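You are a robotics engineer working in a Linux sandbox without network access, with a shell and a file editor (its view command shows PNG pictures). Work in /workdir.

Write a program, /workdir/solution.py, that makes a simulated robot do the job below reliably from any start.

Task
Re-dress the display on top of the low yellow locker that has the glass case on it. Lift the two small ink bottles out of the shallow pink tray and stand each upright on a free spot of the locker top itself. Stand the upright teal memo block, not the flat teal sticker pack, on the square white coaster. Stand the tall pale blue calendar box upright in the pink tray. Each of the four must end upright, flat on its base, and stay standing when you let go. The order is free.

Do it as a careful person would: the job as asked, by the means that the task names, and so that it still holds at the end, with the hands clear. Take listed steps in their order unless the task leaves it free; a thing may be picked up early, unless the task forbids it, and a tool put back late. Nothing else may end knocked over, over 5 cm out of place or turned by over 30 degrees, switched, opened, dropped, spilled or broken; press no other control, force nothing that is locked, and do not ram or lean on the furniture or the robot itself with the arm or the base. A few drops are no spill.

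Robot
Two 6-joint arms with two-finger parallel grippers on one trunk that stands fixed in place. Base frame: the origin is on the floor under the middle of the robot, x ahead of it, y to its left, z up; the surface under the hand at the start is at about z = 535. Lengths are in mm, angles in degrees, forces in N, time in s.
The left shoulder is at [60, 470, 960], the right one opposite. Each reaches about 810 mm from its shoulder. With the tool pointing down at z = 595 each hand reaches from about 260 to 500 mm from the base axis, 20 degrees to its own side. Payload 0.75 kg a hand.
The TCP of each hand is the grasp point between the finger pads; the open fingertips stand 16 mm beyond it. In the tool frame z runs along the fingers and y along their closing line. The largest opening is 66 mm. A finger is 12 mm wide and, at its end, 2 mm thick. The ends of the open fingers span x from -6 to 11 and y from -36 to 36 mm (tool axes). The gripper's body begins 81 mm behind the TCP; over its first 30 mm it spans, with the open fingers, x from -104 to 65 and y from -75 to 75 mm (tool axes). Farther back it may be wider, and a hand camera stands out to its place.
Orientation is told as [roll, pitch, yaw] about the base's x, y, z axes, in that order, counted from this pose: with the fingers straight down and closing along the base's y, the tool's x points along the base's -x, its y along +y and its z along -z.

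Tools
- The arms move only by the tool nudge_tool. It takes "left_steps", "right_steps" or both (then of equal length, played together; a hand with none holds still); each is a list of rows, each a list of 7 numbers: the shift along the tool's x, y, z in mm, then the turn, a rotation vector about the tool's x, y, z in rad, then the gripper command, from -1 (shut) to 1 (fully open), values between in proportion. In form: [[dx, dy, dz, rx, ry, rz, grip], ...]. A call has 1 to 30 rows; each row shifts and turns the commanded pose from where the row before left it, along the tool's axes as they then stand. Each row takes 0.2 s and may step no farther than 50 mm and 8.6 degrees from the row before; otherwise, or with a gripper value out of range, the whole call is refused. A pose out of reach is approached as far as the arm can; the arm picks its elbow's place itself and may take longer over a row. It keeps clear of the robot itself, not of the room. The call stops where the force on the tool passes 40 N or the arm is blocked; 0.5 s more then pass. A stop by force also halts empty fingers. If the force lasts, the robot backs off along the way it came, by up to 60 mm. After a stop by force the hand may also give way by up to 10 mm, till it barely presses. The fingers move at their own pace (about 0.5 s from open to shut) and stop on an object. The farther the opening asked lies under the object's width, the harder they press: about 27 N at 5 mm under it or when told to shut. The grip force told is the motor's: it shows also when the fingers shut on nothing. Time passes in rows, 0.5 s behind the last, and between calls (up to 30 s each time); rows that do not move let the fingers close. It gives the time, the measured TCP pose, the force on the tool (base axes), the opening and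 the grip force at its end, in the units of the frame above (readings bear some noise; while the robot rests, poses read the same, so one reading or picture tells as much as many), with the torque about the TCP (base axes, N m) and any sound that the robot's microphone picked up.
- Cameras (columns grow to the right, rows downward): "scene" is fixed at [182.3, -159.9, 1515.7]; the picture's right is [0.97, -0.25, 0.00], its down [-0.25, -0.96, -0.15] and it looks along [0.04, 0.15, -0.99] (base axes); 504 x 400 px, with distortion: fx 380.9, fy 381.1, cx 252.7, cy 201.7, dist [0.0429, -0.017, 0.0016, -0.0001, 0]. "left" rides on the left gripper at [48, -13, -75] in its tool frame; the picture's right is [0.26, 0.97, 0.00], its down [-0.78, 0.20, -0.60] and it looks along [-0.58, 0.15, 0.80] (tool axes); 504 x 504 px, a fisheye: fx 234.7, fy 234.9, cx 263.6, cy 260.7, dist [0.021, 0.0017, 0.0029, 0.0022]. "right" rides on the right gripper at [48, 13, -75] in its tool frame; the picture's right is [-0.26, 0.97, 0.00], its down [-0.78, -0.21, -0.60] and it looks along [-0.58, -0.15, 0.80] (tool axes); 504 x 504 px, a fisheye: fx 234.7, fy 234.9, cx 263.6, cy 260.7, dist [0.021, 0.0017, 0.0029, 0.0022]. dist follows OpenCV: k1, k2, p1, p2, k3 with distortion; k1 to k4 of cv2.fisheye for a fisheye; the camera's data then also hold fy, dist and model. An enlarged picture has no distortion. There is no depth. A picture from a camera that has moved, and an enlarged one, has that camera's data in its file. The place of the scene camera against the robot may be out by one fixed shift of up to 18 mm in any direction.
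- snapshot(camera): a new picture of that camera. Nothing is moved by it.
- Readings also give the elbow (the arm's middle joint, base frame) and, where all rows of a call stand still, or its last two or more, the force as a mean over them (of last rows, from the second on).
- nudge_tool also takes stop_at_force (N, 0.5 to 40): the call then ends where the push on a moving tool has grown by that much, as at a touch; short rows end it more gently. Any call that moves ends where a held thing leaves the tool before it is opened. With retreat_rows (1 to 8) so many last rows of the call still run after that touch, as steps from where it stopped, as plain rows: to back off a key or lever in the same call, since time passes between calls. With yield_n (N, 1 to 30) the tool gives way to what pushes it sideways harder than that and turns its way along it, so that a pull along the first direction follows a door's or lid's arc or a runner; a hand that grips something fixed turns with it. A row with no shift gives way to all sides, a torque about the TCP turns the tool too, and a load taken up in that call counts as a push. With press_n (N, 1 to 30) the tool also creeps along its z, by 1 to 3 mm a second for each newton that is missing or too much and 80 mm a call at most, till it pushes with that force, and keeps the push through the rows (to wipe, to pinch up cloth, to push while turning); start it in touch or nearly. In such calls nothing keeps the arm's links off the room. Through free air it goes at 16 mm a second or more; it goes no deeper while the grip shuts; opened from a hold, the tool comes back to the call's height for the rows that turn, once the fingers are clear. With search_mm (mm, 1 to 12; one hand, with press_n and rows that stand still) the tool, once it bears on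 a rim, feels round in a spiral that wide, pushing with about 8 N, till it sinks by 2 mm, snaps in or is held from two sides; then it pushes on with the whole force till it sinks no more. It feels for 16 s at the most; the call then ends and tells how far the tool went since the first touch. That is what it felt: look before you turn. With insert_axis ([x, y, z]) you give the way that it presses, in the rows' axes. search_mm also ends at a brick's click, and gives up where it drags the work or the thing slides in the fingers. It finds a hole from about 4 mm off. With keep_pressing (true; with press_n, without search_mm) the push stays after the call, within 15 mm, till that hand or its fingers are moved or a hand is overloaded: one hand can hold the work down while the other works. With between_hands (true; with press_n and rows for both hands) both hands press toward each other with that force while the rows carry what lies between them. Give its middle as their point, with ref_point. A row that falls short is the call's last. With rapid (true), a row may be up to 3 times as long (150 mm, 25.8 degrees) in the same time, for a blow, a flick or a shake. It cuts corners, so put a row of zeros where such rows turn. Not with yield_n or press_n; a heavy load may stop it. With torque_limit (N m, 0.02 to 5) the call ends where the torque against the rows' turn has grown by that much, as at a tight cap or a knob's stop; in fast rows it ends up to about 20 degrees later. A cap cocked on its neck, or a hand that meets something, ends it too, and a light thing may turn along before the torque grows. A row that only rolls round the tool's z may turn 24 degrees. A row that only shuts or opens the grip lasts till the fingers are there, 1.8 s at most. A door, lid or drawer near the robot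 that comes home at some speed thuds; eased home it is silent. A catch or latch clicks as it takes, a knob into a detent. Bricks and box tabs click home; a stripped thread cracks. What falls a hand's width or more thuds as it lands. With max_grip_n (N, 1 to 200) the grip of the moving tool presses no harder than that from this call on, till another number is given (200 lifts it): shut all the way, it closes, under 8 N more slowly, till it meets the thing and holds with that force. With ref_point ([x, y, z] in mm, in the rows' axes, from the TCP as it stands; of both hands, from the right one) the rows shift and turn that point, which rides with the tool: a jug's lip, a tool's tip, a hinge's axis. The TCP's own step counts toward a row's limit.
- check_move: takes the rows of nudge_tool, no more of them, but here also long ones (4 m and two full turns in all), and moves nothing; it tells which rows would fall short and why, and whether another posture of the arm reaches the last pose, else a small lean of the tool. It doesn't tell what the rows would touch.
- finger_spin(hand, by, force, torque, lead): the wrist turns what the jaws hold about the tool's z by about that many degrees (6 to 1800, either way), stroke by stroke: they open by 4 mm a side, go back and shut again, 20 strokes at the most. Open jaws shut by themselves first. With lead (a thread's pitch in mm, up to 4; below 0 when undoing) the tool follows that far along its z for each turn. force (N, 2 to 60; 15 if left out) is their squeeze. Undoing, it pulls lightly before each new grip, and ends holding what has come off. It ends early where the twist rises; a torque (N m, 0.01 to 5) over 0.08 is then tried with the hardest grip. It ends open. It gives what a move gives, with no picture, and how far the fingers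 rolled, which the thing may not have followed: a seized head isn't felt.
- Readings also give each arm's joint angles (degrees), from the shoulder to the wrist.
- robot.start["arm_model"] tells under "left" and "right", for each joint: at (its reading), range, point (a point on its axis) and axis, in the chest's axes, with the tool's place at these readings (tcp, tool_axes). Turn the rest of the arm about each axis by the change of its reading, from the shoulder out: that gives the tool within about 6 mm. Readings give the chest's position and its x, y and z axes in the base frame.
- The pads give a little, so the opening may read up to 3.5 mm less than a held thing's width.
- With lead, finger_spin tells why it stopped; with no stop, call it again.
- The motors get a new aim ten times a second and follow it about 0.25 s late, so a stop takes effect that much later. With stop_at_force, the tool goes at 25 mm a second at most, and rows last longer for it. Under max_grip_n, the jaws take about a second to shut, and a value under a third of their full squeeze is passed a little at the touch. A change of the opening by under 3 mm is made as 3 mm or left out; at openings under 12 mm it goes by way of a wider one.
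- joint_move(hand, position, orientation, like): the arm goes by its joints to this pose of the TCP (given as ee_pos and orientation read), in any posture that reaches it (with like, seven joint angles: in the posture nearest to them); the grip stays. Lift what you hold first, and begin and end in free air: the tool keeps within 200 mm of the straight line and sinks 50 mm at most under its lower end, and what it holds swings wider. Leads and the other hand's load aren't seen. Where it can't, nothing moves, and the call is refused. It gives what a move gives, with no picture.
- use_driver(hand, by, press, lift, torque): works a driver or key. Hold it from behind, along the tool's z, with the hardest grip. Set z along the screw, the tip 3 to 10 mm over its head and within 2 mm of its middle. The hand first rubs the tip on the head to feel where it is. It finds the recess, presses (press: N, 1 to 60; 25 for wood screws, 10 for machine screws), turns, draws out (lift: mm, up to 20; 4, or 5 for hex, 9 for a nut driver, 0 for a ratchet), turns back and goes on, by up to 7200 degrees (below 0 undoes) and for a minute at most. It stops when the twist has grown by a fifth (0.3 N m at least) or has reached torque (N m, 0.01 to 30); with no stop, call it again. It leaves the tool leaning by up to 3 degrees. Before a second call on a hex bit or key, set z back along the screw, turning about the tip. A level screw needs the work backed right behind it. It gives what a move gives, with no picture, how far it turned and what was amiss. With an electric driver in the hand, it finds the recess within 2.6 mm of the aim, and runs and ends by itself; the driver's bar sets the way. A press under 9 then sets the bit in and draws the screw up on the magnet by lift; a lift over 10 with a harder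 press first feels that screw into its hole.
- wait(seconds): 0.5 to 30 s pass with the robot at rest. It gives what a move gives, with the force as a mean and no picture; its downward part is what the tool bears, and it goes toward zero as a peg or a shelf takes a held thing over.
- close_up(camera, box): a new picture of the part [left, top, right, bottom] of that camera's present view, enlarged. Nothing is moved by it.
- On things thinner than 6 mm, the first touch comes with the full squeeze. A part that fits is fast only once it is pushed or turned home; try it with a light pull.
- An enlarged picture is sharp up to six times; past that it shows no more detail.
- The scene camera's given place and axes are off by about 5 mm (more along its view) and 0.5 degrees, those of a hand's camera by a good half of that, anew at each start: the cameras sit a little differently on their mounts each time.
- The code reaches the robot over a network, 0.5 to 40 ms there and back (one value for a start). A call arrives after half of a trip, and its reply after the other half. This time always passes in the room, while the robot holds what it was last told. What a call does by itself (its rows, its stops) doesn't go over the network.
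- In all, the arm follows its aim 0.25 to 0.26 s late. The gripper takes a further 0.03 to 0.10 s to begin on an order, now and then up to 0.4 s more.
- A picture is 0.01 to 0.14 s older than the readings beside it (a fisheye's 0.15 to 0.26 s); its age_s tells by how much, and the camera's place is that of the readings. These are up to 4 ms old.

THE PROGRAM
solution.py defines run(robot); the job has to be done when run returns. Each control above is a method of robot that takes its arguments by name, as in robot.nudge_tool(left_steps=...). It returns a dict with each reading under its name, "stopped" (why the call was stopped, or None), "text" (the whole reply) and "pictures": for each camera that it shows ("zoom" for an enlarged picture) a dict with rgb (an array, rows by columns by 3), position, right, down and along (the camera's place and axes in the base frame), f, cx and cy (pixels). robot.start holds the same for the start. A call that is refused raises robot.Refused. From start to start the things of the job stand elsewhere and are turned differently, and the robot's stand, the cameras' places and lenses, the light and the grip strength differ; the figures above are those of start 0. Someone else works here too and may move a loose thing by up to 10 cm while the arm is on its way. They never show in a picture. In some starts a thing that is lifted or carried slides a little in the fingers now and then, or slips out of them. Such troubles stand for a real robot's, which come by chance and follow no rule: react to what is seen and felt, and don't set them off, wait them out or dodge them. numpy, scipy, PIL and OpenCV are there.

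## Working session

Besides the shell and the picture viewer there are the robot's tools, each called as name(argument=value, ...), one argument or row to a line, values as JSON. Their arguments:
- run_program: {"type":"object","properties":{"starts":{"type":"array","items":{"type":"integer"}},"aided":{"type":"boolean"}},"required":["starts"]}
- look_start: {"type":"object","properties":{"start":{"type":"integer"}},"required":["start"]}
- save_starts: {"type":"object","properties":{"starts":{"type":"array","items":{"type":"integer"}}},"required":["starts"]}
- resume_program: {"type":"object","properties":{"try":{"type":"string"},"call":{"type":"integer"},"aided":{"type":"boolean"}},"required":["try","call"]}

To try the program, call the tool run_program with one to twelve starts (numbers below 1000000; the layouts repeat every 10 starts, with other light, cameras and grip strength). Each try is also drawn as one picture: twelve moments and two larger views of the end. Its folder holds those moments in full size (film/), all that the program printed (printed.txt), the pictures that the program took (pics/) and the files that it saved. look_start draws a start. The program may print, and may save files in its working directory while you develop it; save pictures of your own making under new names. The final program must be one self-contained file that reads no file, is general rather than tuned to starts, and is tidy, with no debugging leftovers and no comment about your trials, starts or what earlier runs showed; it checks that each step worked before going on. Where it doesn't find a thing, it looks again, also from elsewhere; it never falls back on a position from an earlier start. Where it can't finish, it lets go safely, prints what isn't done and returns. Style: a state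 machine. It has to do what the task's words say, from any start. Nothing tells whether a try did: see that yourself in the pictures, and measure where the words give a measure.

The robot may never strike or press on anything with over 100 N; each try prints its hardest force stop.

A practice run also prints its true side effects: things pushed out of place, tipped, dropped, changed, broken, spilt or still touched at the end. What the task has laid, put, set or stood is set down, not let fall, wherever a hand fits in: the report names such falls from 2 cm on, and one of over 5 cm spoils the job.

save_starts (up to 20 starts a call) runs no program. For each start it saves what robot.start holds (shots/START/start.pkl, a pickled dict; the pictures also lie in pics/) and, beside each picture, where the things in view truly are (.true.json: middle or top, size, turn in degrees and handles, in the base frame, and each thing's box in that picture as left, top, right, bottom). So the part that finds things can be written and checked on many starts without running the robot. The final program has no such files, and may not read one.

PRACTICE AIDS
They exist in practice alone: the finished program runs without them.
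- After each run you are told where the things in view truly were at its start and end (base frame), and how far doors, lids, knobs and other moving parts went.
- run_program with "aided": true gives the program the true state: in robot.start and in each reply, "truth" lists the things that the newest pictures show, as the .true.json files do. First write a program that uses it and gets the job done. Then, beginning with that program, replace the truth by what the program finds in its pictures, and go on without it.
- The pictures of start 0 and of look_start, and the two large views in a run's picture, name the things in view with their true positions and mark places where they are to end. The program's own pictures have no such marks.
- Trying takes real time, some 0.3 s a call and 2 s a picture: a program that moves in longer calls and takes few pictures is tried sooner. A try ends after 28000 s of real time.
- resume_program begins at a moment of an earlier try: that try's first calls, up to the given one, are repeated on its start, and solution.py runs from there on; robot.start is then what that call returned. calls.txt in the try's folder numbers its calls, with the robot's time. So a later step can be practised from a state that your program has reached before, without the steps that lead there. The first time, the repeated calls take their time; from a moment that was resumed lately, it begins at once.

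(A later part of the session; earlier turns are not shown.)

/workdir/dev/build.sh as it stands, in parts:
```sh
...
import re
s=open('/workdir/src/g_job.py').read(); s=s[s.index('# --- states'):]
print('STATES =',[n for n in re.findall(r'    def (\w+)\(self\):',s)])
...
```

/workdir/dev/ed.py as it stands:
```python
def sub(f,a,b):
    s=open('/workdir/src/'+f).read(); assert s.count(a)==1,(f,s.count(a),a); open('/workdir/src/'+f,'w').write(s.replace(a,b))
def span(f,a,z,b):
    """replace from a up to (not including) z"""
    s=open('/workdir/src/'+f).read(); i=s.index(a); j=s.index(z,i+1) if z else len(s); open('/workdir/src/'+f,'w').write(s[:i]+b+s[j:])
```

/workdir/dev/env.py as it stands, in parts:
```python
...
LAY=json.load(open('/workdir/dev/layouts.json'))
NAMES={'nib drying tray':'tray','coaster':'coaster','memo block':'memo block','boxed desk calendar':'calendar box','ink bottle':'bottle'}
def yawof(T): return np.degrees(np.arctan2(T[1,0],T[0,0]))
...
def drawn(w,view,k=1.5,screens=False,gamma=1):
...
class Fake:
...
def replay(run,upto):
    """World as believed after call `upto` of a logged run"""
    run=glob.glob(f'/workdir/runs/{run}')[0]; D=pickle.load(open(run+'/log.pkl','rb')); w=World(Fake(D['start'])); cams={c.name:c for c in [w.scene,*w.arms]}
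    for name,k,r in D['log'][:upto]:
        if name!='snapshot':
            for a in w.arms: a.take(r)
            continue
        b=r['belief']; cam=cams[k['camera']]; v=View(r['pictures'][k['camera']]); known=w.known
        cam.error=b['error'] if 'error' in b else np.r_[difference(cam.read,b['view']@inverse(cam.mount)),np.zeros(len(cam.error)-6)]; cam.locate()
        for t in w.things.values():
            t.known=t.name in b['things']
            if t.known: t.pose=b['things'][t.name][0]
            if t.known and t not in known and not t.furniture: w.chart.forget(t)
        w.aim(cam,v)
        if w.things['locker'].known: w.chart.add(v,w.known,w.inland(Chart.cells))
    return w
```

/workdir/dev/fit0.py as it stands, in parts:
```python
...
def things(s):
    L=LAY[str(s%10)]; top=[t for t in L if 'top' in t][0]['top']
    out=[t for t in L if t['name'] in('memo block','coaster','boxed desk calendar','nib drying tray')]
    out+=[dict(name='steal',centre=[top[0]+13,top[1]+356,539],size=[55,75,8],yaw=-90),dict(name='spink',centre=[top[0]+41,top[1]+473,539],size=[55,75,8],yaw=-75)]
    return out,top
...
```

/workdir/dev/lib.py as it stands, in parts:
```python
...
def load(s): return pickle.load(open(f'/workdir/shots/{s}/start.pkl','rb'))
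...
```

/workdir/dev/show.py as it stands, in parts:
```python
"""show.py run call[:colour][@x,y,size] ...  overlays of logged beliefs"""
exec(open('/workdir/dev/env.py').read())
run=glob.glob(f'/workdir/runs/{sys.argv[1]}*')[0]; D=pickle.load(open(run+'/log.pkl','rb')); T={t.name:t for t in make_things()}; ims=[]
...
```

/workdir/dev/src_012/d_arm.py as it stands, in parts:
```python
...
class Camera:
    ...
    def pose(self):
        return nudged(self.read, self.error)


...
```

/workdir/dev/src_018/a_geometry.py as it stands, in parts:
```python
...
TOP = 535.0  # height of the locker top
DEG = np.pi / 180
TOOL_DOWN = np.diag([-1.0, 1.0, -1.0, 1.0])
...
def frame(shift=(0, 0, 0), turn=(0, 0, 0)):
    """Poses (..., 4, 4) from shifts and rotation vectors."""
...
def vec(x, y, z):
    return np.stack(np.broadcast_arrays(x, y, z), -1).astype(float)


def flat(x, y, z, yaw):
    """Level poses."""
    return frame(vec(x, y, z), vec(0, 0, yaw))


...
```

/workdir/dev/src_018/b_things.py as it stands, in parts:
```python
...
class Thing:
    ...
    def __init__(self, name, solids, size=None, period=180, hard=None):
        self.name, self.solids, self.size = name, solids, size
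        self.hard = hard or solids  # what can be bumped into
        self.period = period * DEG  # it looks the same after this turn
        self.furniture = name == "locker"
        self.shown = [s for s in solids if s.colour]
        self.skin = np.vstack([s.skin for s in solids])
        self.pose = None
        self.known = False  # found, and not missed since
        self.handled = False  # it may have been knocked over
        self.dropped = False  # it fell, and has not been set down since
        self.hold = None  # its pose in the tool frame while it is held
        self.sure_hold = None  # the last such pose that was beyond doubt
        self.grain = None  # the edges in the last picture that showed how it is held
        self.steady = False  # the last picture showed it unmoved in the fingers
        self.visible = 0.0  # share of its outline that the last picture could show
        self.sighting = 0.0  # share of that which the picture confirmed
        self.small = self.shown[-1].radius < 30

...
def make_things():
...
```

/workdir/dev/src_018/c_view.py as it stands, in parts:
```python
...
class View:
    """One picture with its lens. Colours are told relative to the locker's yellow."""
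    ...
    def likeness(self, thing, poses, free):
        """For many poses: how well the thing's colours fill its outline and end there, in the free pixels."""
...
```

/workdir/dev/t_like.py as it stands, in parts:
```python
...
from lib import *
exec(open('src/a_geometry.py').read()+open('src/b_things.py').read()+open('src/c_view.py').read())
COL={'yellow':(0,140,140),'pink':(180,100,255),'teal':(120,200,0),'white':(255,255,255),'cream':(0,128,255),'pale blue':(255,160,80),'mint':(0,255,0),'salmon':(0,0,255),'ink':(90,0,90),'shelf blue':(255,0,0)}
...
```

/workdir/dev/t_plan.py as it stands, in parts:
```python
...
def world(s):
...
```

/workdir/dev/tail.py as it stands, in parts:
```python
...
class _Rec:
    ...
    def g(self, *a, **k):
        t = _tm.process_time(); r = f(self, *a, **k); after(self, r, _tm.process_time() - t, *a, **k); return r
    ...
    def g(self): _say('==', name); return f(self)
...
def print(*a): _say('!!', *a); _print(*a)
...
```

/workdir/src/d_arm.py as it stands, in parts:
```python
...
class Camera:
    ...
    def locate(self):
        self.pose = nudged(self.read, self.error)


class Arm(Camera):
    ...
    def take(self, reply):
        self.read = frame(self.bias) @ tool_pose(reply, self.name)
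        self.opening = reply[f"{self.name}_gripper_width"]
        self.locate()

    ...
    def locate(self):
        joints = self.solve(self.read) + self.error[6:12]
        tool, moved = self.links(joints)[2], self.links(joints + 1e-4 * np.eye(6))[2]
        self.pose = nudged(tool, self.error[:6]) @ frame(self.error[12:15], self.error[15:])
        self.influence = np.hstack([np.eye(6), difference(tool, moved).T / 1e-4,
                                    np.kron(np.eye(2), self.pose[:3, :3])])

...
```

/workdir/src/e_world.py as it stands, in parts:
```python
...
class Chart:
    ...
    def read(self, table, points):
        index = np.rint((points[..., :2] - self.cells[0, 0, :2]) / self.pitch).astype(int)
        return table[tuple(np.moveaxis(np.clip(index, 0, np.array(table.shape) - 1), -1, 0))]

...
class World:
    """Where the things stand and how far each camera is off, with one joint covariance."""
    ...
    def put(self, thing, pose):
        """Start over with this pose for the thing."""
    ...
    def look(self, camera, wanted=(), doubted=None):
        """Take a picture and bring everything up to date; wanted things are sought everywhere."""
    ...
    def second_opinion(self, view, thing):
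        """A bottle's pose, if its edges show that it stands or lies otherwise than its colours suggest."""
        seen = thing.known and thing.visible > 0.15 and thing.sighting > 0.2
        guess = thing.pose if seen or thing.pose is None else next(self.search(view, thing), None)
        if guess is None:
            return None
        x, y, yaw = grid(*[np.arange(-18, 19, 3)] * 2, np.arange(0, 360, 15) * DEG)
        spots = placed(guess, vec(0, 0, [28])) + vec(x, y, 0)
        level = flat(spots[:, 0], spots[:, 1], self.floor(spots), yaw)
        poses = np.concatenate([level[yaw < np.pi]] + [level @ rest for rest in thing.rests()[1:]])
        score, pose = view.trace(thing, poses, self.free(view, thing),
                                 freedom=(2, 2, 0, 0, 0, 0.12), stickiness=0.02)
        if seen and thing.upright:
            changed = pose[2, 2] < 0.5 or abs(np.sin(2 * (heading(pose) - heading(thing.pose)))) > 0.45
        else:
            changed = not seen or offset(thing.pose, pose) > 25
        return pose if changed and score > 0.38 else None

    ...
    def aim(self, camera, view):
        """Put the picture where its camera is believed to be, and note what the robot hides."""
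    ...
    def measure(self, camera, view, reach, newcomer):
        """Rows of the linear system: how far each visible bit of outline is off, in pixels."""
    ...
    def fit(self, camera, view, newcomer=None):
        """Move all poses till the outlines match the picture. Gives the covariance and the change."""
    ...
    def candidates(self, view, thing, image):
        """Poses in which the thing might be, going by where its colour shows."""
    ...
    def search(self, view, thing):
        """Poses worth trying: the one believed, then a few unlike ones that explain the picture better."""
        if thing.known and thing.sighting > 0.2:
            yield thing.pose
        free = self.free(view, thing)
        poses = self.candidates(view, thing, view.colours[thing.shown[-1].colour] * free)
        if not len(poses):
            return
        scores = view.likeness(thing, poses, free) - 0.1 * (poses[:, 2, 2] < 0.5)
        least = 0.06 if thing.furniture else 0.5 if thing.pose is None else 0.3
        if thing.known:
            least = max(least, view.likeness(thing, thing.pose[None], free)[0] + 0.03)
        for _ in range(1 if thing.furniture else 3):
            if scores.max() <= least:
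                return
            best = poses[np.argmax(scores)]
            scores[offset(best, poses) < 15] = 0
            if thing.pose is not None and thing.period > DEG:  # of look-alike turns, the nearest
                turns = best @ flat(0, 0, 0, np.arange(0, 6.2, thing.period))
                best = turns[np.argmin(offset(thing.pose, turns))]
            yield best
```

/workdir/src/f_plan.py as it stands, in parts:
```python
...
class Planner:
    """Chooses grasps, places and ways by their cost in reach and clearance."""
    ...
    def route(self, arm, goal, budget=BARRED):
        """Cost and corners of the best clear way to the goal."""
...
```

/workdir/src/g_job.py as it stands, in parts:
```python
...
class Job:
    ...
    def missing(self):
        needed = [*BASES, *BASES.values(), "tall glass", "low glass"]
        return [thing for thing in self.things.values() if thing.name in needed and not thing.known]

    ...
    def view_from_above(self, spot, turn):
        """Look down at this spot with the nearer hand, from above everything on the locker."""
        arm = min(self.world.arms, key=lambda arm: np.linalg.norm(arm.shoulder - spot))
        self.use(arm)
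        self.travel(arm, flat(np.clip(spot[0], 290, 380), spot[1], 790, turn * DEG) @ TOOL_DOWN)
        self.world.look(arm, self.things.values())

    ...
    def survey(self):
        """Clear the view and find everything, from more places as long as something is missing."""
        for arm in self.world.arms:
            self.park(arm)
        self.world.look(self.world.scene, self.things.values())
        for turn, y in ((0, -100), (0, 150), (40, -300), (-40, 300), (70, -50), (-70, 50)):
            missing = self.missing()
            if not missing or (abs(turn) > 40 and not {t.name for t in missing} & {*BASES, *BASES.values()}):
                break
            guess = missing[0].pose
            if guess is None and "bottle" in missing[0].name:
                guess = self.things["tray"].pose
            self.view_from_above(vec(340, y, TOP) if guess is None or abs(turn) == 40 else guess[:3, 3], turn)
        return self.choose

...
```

View /workdir/view/o.png

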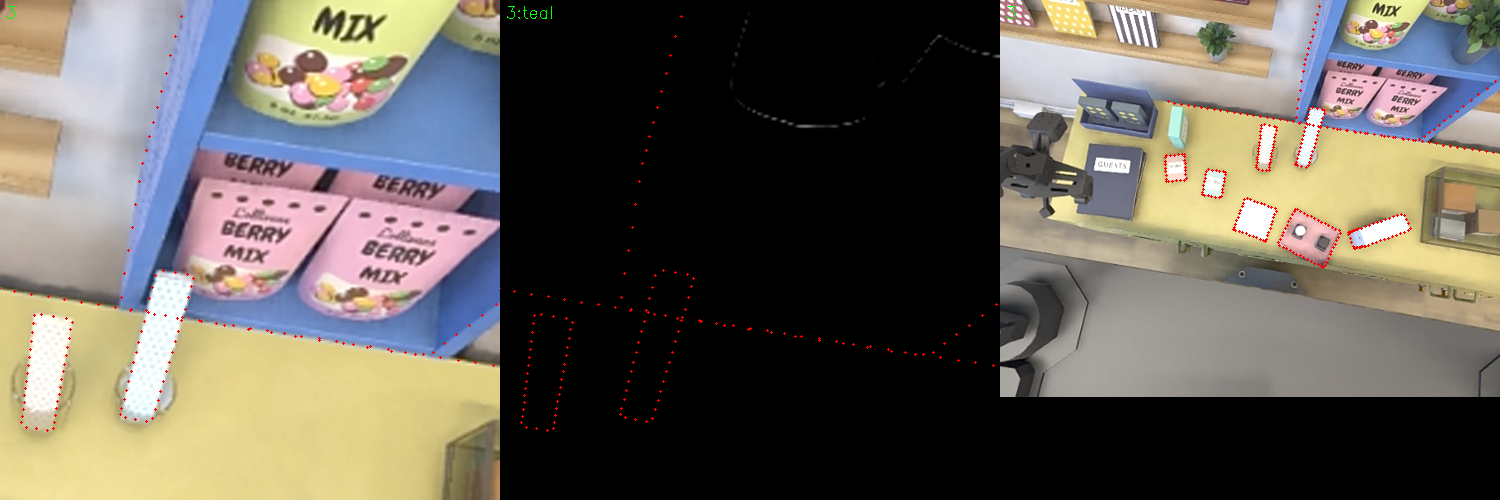

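```bash
cd /workdir && grep -E "pick|put mem" runs/013_start42/log.txt | cut -c1-120 | head; cat > /tmp/a.py <<'EOF'
exec(open('/workdir/dev/env.py').read())
run='013*42'; D=pickle.load(open(glob.glob('/workdir/runs/'+run)[0]+'/log.pkl','rb'))
for n in (3,14):
    w=replay(run,n); r=D['log'][n-1]; cam=[a for a in [w.scene,*w.arms] if a.name==r[1]['camera']][0]; v=View(r[2]['pictures'][cam.name]); w.aim(cam,v)
    w.measure(cam,v,4,None); t=w.things['memo block']
    free=w.free(v,t); poses=w.candidates(v,t,v.colours[t.shown[-1].colour]*free); s=v.likeness(t,poses,free); g=poses[np.argmax(s)]
    print(n,len(poses),'like %.2f'%s.max(),g[:2,3],'%.0f'%yawof(g))
EOF
OMP_NUM_THREADS=1 python3 /tmp/a.py;  SZ=400 COLS=4 OMP_NUM_THREADS=1 python3 dev/show.py '013*42' 3@140,90,80 3:teal@140,90,80 14 14:teal
```

```text
pick black-capped bottle 1.2s cost 16.6 right at [ 299.4 -108.5  539. ] tool z [0.0, 0.0, -1.0] q [ 53.7  12.7  72.3   2
pick white-capped bottle 0.7s cost 18.5 right at [320.6 -41.4 538.9] tool z [0.06, 0.2, -0.98] q [ 55.1  10.   65.1  10.
3 2760 like 0.56 [550. 335.] 8
14 131 like 0.38 [535. 335.] 0
```

View /workdir/view/o.png

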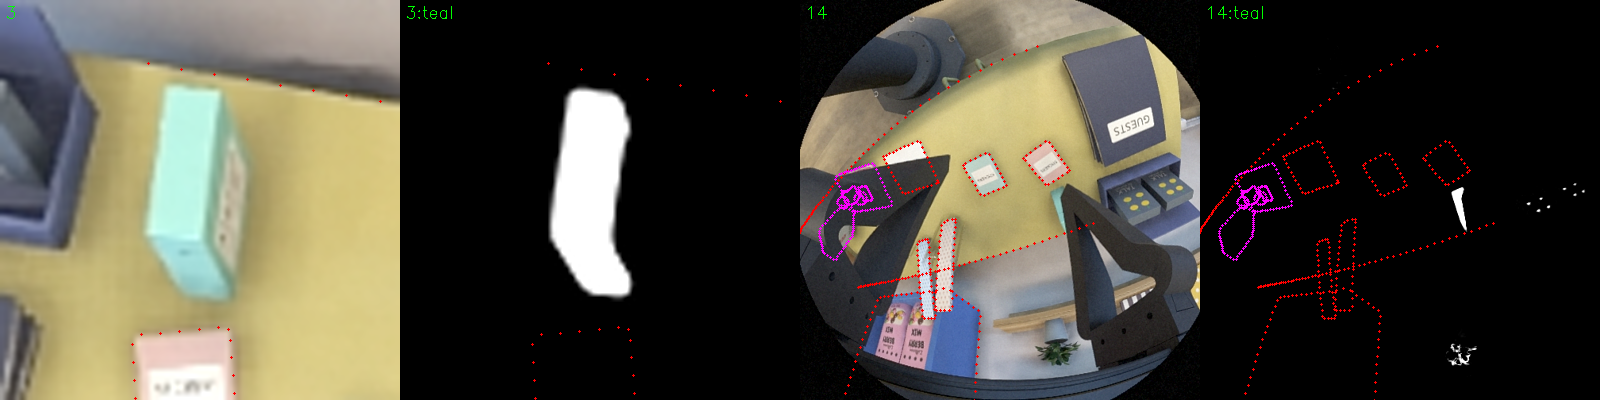

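```bash
cd /workdir && cat >> /tmp/a.py <<'EOF'
    w.spread*=0.01; w.put(t,g); w.fit(cam,v,t); print(t.sighting,t.visible,t.pose[:3,3],yawof(t.pose))
EOF
OMP_NUM_THREADS=1 python3 /tmp/a.py; grep -h "look s" runs/01[2-9]*/log.txt | grep -o "mem [0-9]*/[0-9]*" | awk '{split($2,a,"/"); print int(a[1]/5)*5}' | sort -n | uniq -c | tr '\n' ';'; echo;  grep -h "look s" runs/01[2-9]*/log.txt | grep -o "cal [0-9]*/[0-9]*" | awk '{split($2,a,"/"); print int(a[1]/5)*5}' | sort -n | uniq -c | tr '\n' ';'; echo; grep -h "look s" runs/01[2-9]*/log.txt | grep -o "coa [0-9]*/[0-9]*" | awk '{split($2,a,"/"); print int(a[1]/5)*5}' | sort -n | uniq -c | tr '\n' ';'; tail -5 runs/013_start42/log.txt | cut -c1-150; ls shots | wc -l; cat dev/t_det.py | head -20
```

```text
3 2760 like 0.56 [550. 335.] 8
0.896551724137931 0.725 [550.5 335.4 535. ] 6.661735372307952
14 131 like 0.38 [535. 335.] 0
0.3333333333333333 0.15 [535.  335.3 535. ] -0.2200062500749166
      6 60;     14 65;     22 70;     20 75;     67 80;     16 85;     17 90;      5 95;      7 100;
      1 75;      1 80;      6 85;      2 90;     31 95;    141 100;
      1 30;      1 50;      1 65;      1 70;      2 75;      5 80;      3 85;     17 90;     10 95;    141 100;end calendar box [ 352.4 -244.8  534.8] 118
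end teal sticker pack [421.6 217.  534.8] 90
end pink sticker pack [450.1 335.4 535.1] 105
end tall glass [497.6  84.5 535.1] -2
end low glass [528.  -26.  535.2] -2
60
exec(open('/workdir/dev/env.py').read())
ims=[]
for s in eval(sys.argv[1]):
    st=load(s); w=World(Fake(st)); v=View(st['pictures']['scene']); w.digest(w.scene,v,w.things.values())
    L=LAY[str(s%10)]; top=[t for t in L if 'top' in t][0]['top']; E=errs(w,L)
    for n,c in (('teal sticker pack',(13,356)),('pink sticker pack',(41,473)),('tall glass',(90,225)),('low glass',(120,116)),('locker',(40,-7))):
        t=w.things[n]; E[n]=np.r_[t.pose[:2,3]-top[:2]-np.array(c),(yawof(t.pose)+180)%360-180 if 'stick' not in n else 0] if t.known else None
    m=np.median([e for e in E.values() if e is not None],0)
    bad={k[:5]:(e-m).round().tolist() for k,e in E.items() if e is not None and (np.hypot(*(e-m)[:2])>12 or abs(e[2])>20)}
    if bad or 'all' in sys.argv or E['locker'] is None: print(s,bad or '')
    if len(sys.argv)>2: ims.append(drawn(w,v,1.0))
if ims: sheet(ims,3)
```

```bash
cd /workdir && cat > /tmp/a.py <<'EOF'
exec(open('/workdir/dev/env.py').read())
_l=View.likeness
def lk(s,t,p,f):
    r=_l(s,t,p,f)
    if t.name=='memo block': print('like',len(p),r.max().round(2),p[np.argmax(r)][:3,3],yawof(p[np.argmax(r)]))
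    return r
View.likeness=lk
_f=World.fit
def ft(s,c,v,n=None):
    r=_f(s,c,v,n)
    if n and n.name=='memo block': print('  fit',n.pose[:3,3],yawof(n.pose),n.sighting,n.visible)
    return r
World.fit=ft
run='013*42'; D=pickle.load(open(glob.glob('/workdir/runs/'+run)[0]+'/log.pkl','rb')); w=World(Fake(D['start']))
for name,k,r in D['log'][:3]:
    if name!='snapshot':
        for a in w.arms: a.take(r)
        continue
    w.robot.snapshot=lambda camera:r; w.look(w.scene,w.things.values())
v=View(r['pictures']['scene']); w.aim(w.scene,v); cv2.imwrite('view/o.png',drawn(w,v,2,True))
EOF
OMP_NUM_THREADS=1 python3 /tmp/a.py
```

```text
like 2760 0.48 [550. 335. 535.] 8.0
```

```bash
cd /workdir && export OMP_NUM_THREADS=1 OPENBLAS_NUM_THREADS=1 && cat > /tmp/e.py <<'EOF'
exec(open('/workdir/dev/ed.py').read())
sub('e_world.py','0.5 if thing.pose is None else 0.3','0.4 if thing.pose is None else 0.3')
EOF
(python3 dev/t_det.py 'range(0,30)' > /tmp/d0.txt & python3 dev/t_det.py 'range(30,60)' > /tmp/d1.txt; wait); echo before; cat /tmp/d0.txt /tmp/d1.txt | head -20; python3 /tmp/e.py; (python3 dev/t_det.py 'range(0,30)' > /tmp/d0.txt & python3 dev/t_det.py 'range(30,60)' > /tmp/d1.txt; wait); echo after; cat /tmp/d0.txt /tmp/d1.txt | head -20
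```

```text
before
1 {'locke': [-1.0, -25.0, 0.0]}
9 {'locke': [1.0, 54.0, 0.0]}
14 {'locke': [-1.0, -18.0, 0.0]}
19 {'locke': [-2.0, -71.0, 0.0]}
23 {'coast': [40.0, -314.0, 12.0]}
36 {'locke': [-0.0, -14.0, 0.0]}
48 {'locke': [-0.0, -15.0, -0.0]}
55 {'locke': [-1.0, -59.0, 0.0]}
after
1 {'locke': [-1.0, -25.0, 0.0]}
2 {'tall ': [-195.0, -20.0, 4.0]}
9 {'locke': [1.0, 51.0, 0.0]}
14 {'locke': [-1.0, -18.0, 0.0]}
19 {'locke': [-2.0, -71.0, 0.0]}
23 {'coast': [40.0, -314.0, 12.0]}
36 {'locke': [-0.0, -14.0, 0.0]}
48 {'locke': [-0.0, -15.0, -0.0]}
52 {'memo ': [-1.0, 14.0, 20.0]}
55 {'locke': [-1.0, -59.0, 0.0]}
```

```bash
cd /workdir && export OMP_NUM_THREADS=1 OPENBLAS_NUM_THREADS=1 && cat > /tmp/e.py <<'EOF'
exec(open('/workdir/dev/ed.py').read())
sub('e_world.py','0.4 if thing.pose is None else 0.3','0.45 if thing.pose is None else 0.3')
sub('e_world.py','''        least = 0.06 if''','''        if thing.hint is None and scores.max() > 0.25:
            thing.hint = poses[np.argmax(scores)]
        least = 0.06 if''')
sub('b_things.py','''        self.known = False  # found, and not missed since
''','''        self.hint = None  # where something first looked a little like it
        self.known = False  # found, and not missed since
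''')
sub('g_job.py','''            if guess is None and "bottle" in missing[0].name:
                guess = self.things["tray"].pose
            self.view_from_above(vec(340, y, TOP) if guess is None or abs(turn) == 40 else guess[:3, 3], turn)
''','''            if guess is None:
                guess = self.things["tray"].pose if missing[0].small else missing[0].hint
            spot = vec(340, y, TOP) if guess is None or abs(turn) == 40 else guess[:3, 3]
            self.view_from_above(spot, turn + (0, 25, -25)[self.rounds % 3])
''')
EOF
python3 /tmp/e.py; dev/build.sh; python3 dev/t_first.py '013*42' '019*66' '012*39' '019*61'; grep -n "small" src/*.py | wc -l; python3 -c "
exec(open('dev/env.py').read())
print([(t.name,t.small) for t in make_things()])"
```

```text
1847 solution.py
012_start39 looks 3 10s miss [] 
013_start42 looks 2 7s miss [] 
019_start61 looks 5 10s miss [] mem 7/0 bla 8/1
019_start66 looks 2 8s miss [] mem 5/-2 bla 21/-5
19
[('locker', np.False_), ('tray', np.False_), ('coaster', np.False_), ('memo block', np.False_), ('calendar box', np.False_), ('white-capped bottle', np.True_), ('black-capped bottle', np.True_), ('teal sticker pack', np.False_), ('pink sticker pack', np.False_), ('tall glass', np.False_), ('low glass', np.False_)]
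```

```bash
cd /workdir && export OMP_NUM_THREADS=1 OPENBLAS_NUM_THREADS=1 && cat > /tmp/a.py <<'EOF'
exec(open('/workdir/dev/t_plan.py').read().split('def simulate')[0])
for s in (0,1,7):
  w=world(s); P=Planner(w)
  for x in (290,380):
    print('layout',s,'x',x)
    for turn in (-95,-60,0,60,95):
        row=[]
        for y in (-550,-450,-300,-200,-100,-1,1,100,200,300,450,550):
            arm=w.arms[0 if y>0 else 1]; arm.read=frame((300,450*arm.side,850))@TOOL_DOWN; arm.locate()
            row.append(P.route(arm,flat(x,y,790,turn*DEG)@TOOL_DOWN)[0])
        print('  ',turn,np.round(row).astype(int))
EOF
python3 /tmp/a.py | head -40
```

```text
layout 0 x 290
   -95 [0 0 0 0 0 1 0 0 0 0 0 0]
   -60 [0 0 0 0 0 0 0 0 0 0 0 0]
   0 [0 0 0 0 0 0 0 0 0 0 0 0]
   60 [0 0 0 0 0 0 0 0 0 0 0 0]
   95 [0 0 0 0 0 0 1 0 0 0 0 0]
layout 0 x 380
   -95 [0 0 0 0 0 0 0 0 0 0 0 0]
   -60 [0 0 0 0 0 0 0 0 0 0 0 0]
   0 [0 0 0 0 0 0 0 0 0 0 0 0]
   60 [0 0 0 0 0 0 0 0 0 0 0 0]
   95 [0 0 0 0 0 0 0 0 0 0 0 0]
layout 1 x 290
   -95 [0 0 0 0 0 1 0 0 0 0 0 0]
   -60 [0 0 0 0 0 0 0 0 0 0 0 0]
   0 [0 0 0 0 0 0 0 0 0 0 0 0]
   60 [0 0 0 0 0 0 0 0 0 0 0 0]
   95 [0 0 0 0 0 0 1 0 0 0 0 0]
layout 1 x 380
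   -95 [0 0 0 0 0 0 0 0 0 0 0 0]
   -60 [0 0 0 0 0 0 0 0 0 0 0 0]
   0 [0 0 0 0 0 0 0 0 0 0 0 0]
   60 [0 0 0 0 0 0 0 0 0 0 0 0]
   95 [0 0 0 0 0 0 0 0 0 0 0 0]
layout 7 x 290
   -95 [0 0 0 0 0 1 0 0 0 0 0 0]
   -60 [0 0 0 0 0 0 0 0 0 0 0 0]
   0 [0 0 0 0 0 0 0 0 0 0 0 0]
   60 [0 0 0 0 0 0 0 0 0 0 0 0]
   95 [0 0 0 0 0 0 1 0 0 0 0 0]
layout 7 x 380
   -95 [0 0 0 0 0 0 0 0 0 0 0 0]
   -60 [0 0 0 0 0 0 0 0 0 0 0 0]
   0 [0 0 0 0 0 0 0 0 0 0 0 0]
   60 [0 0 0 0 0 0 0 0 0 0 0 0]
   95 [0 0 0 0 0 0 0 0 0 0 0 0]
```

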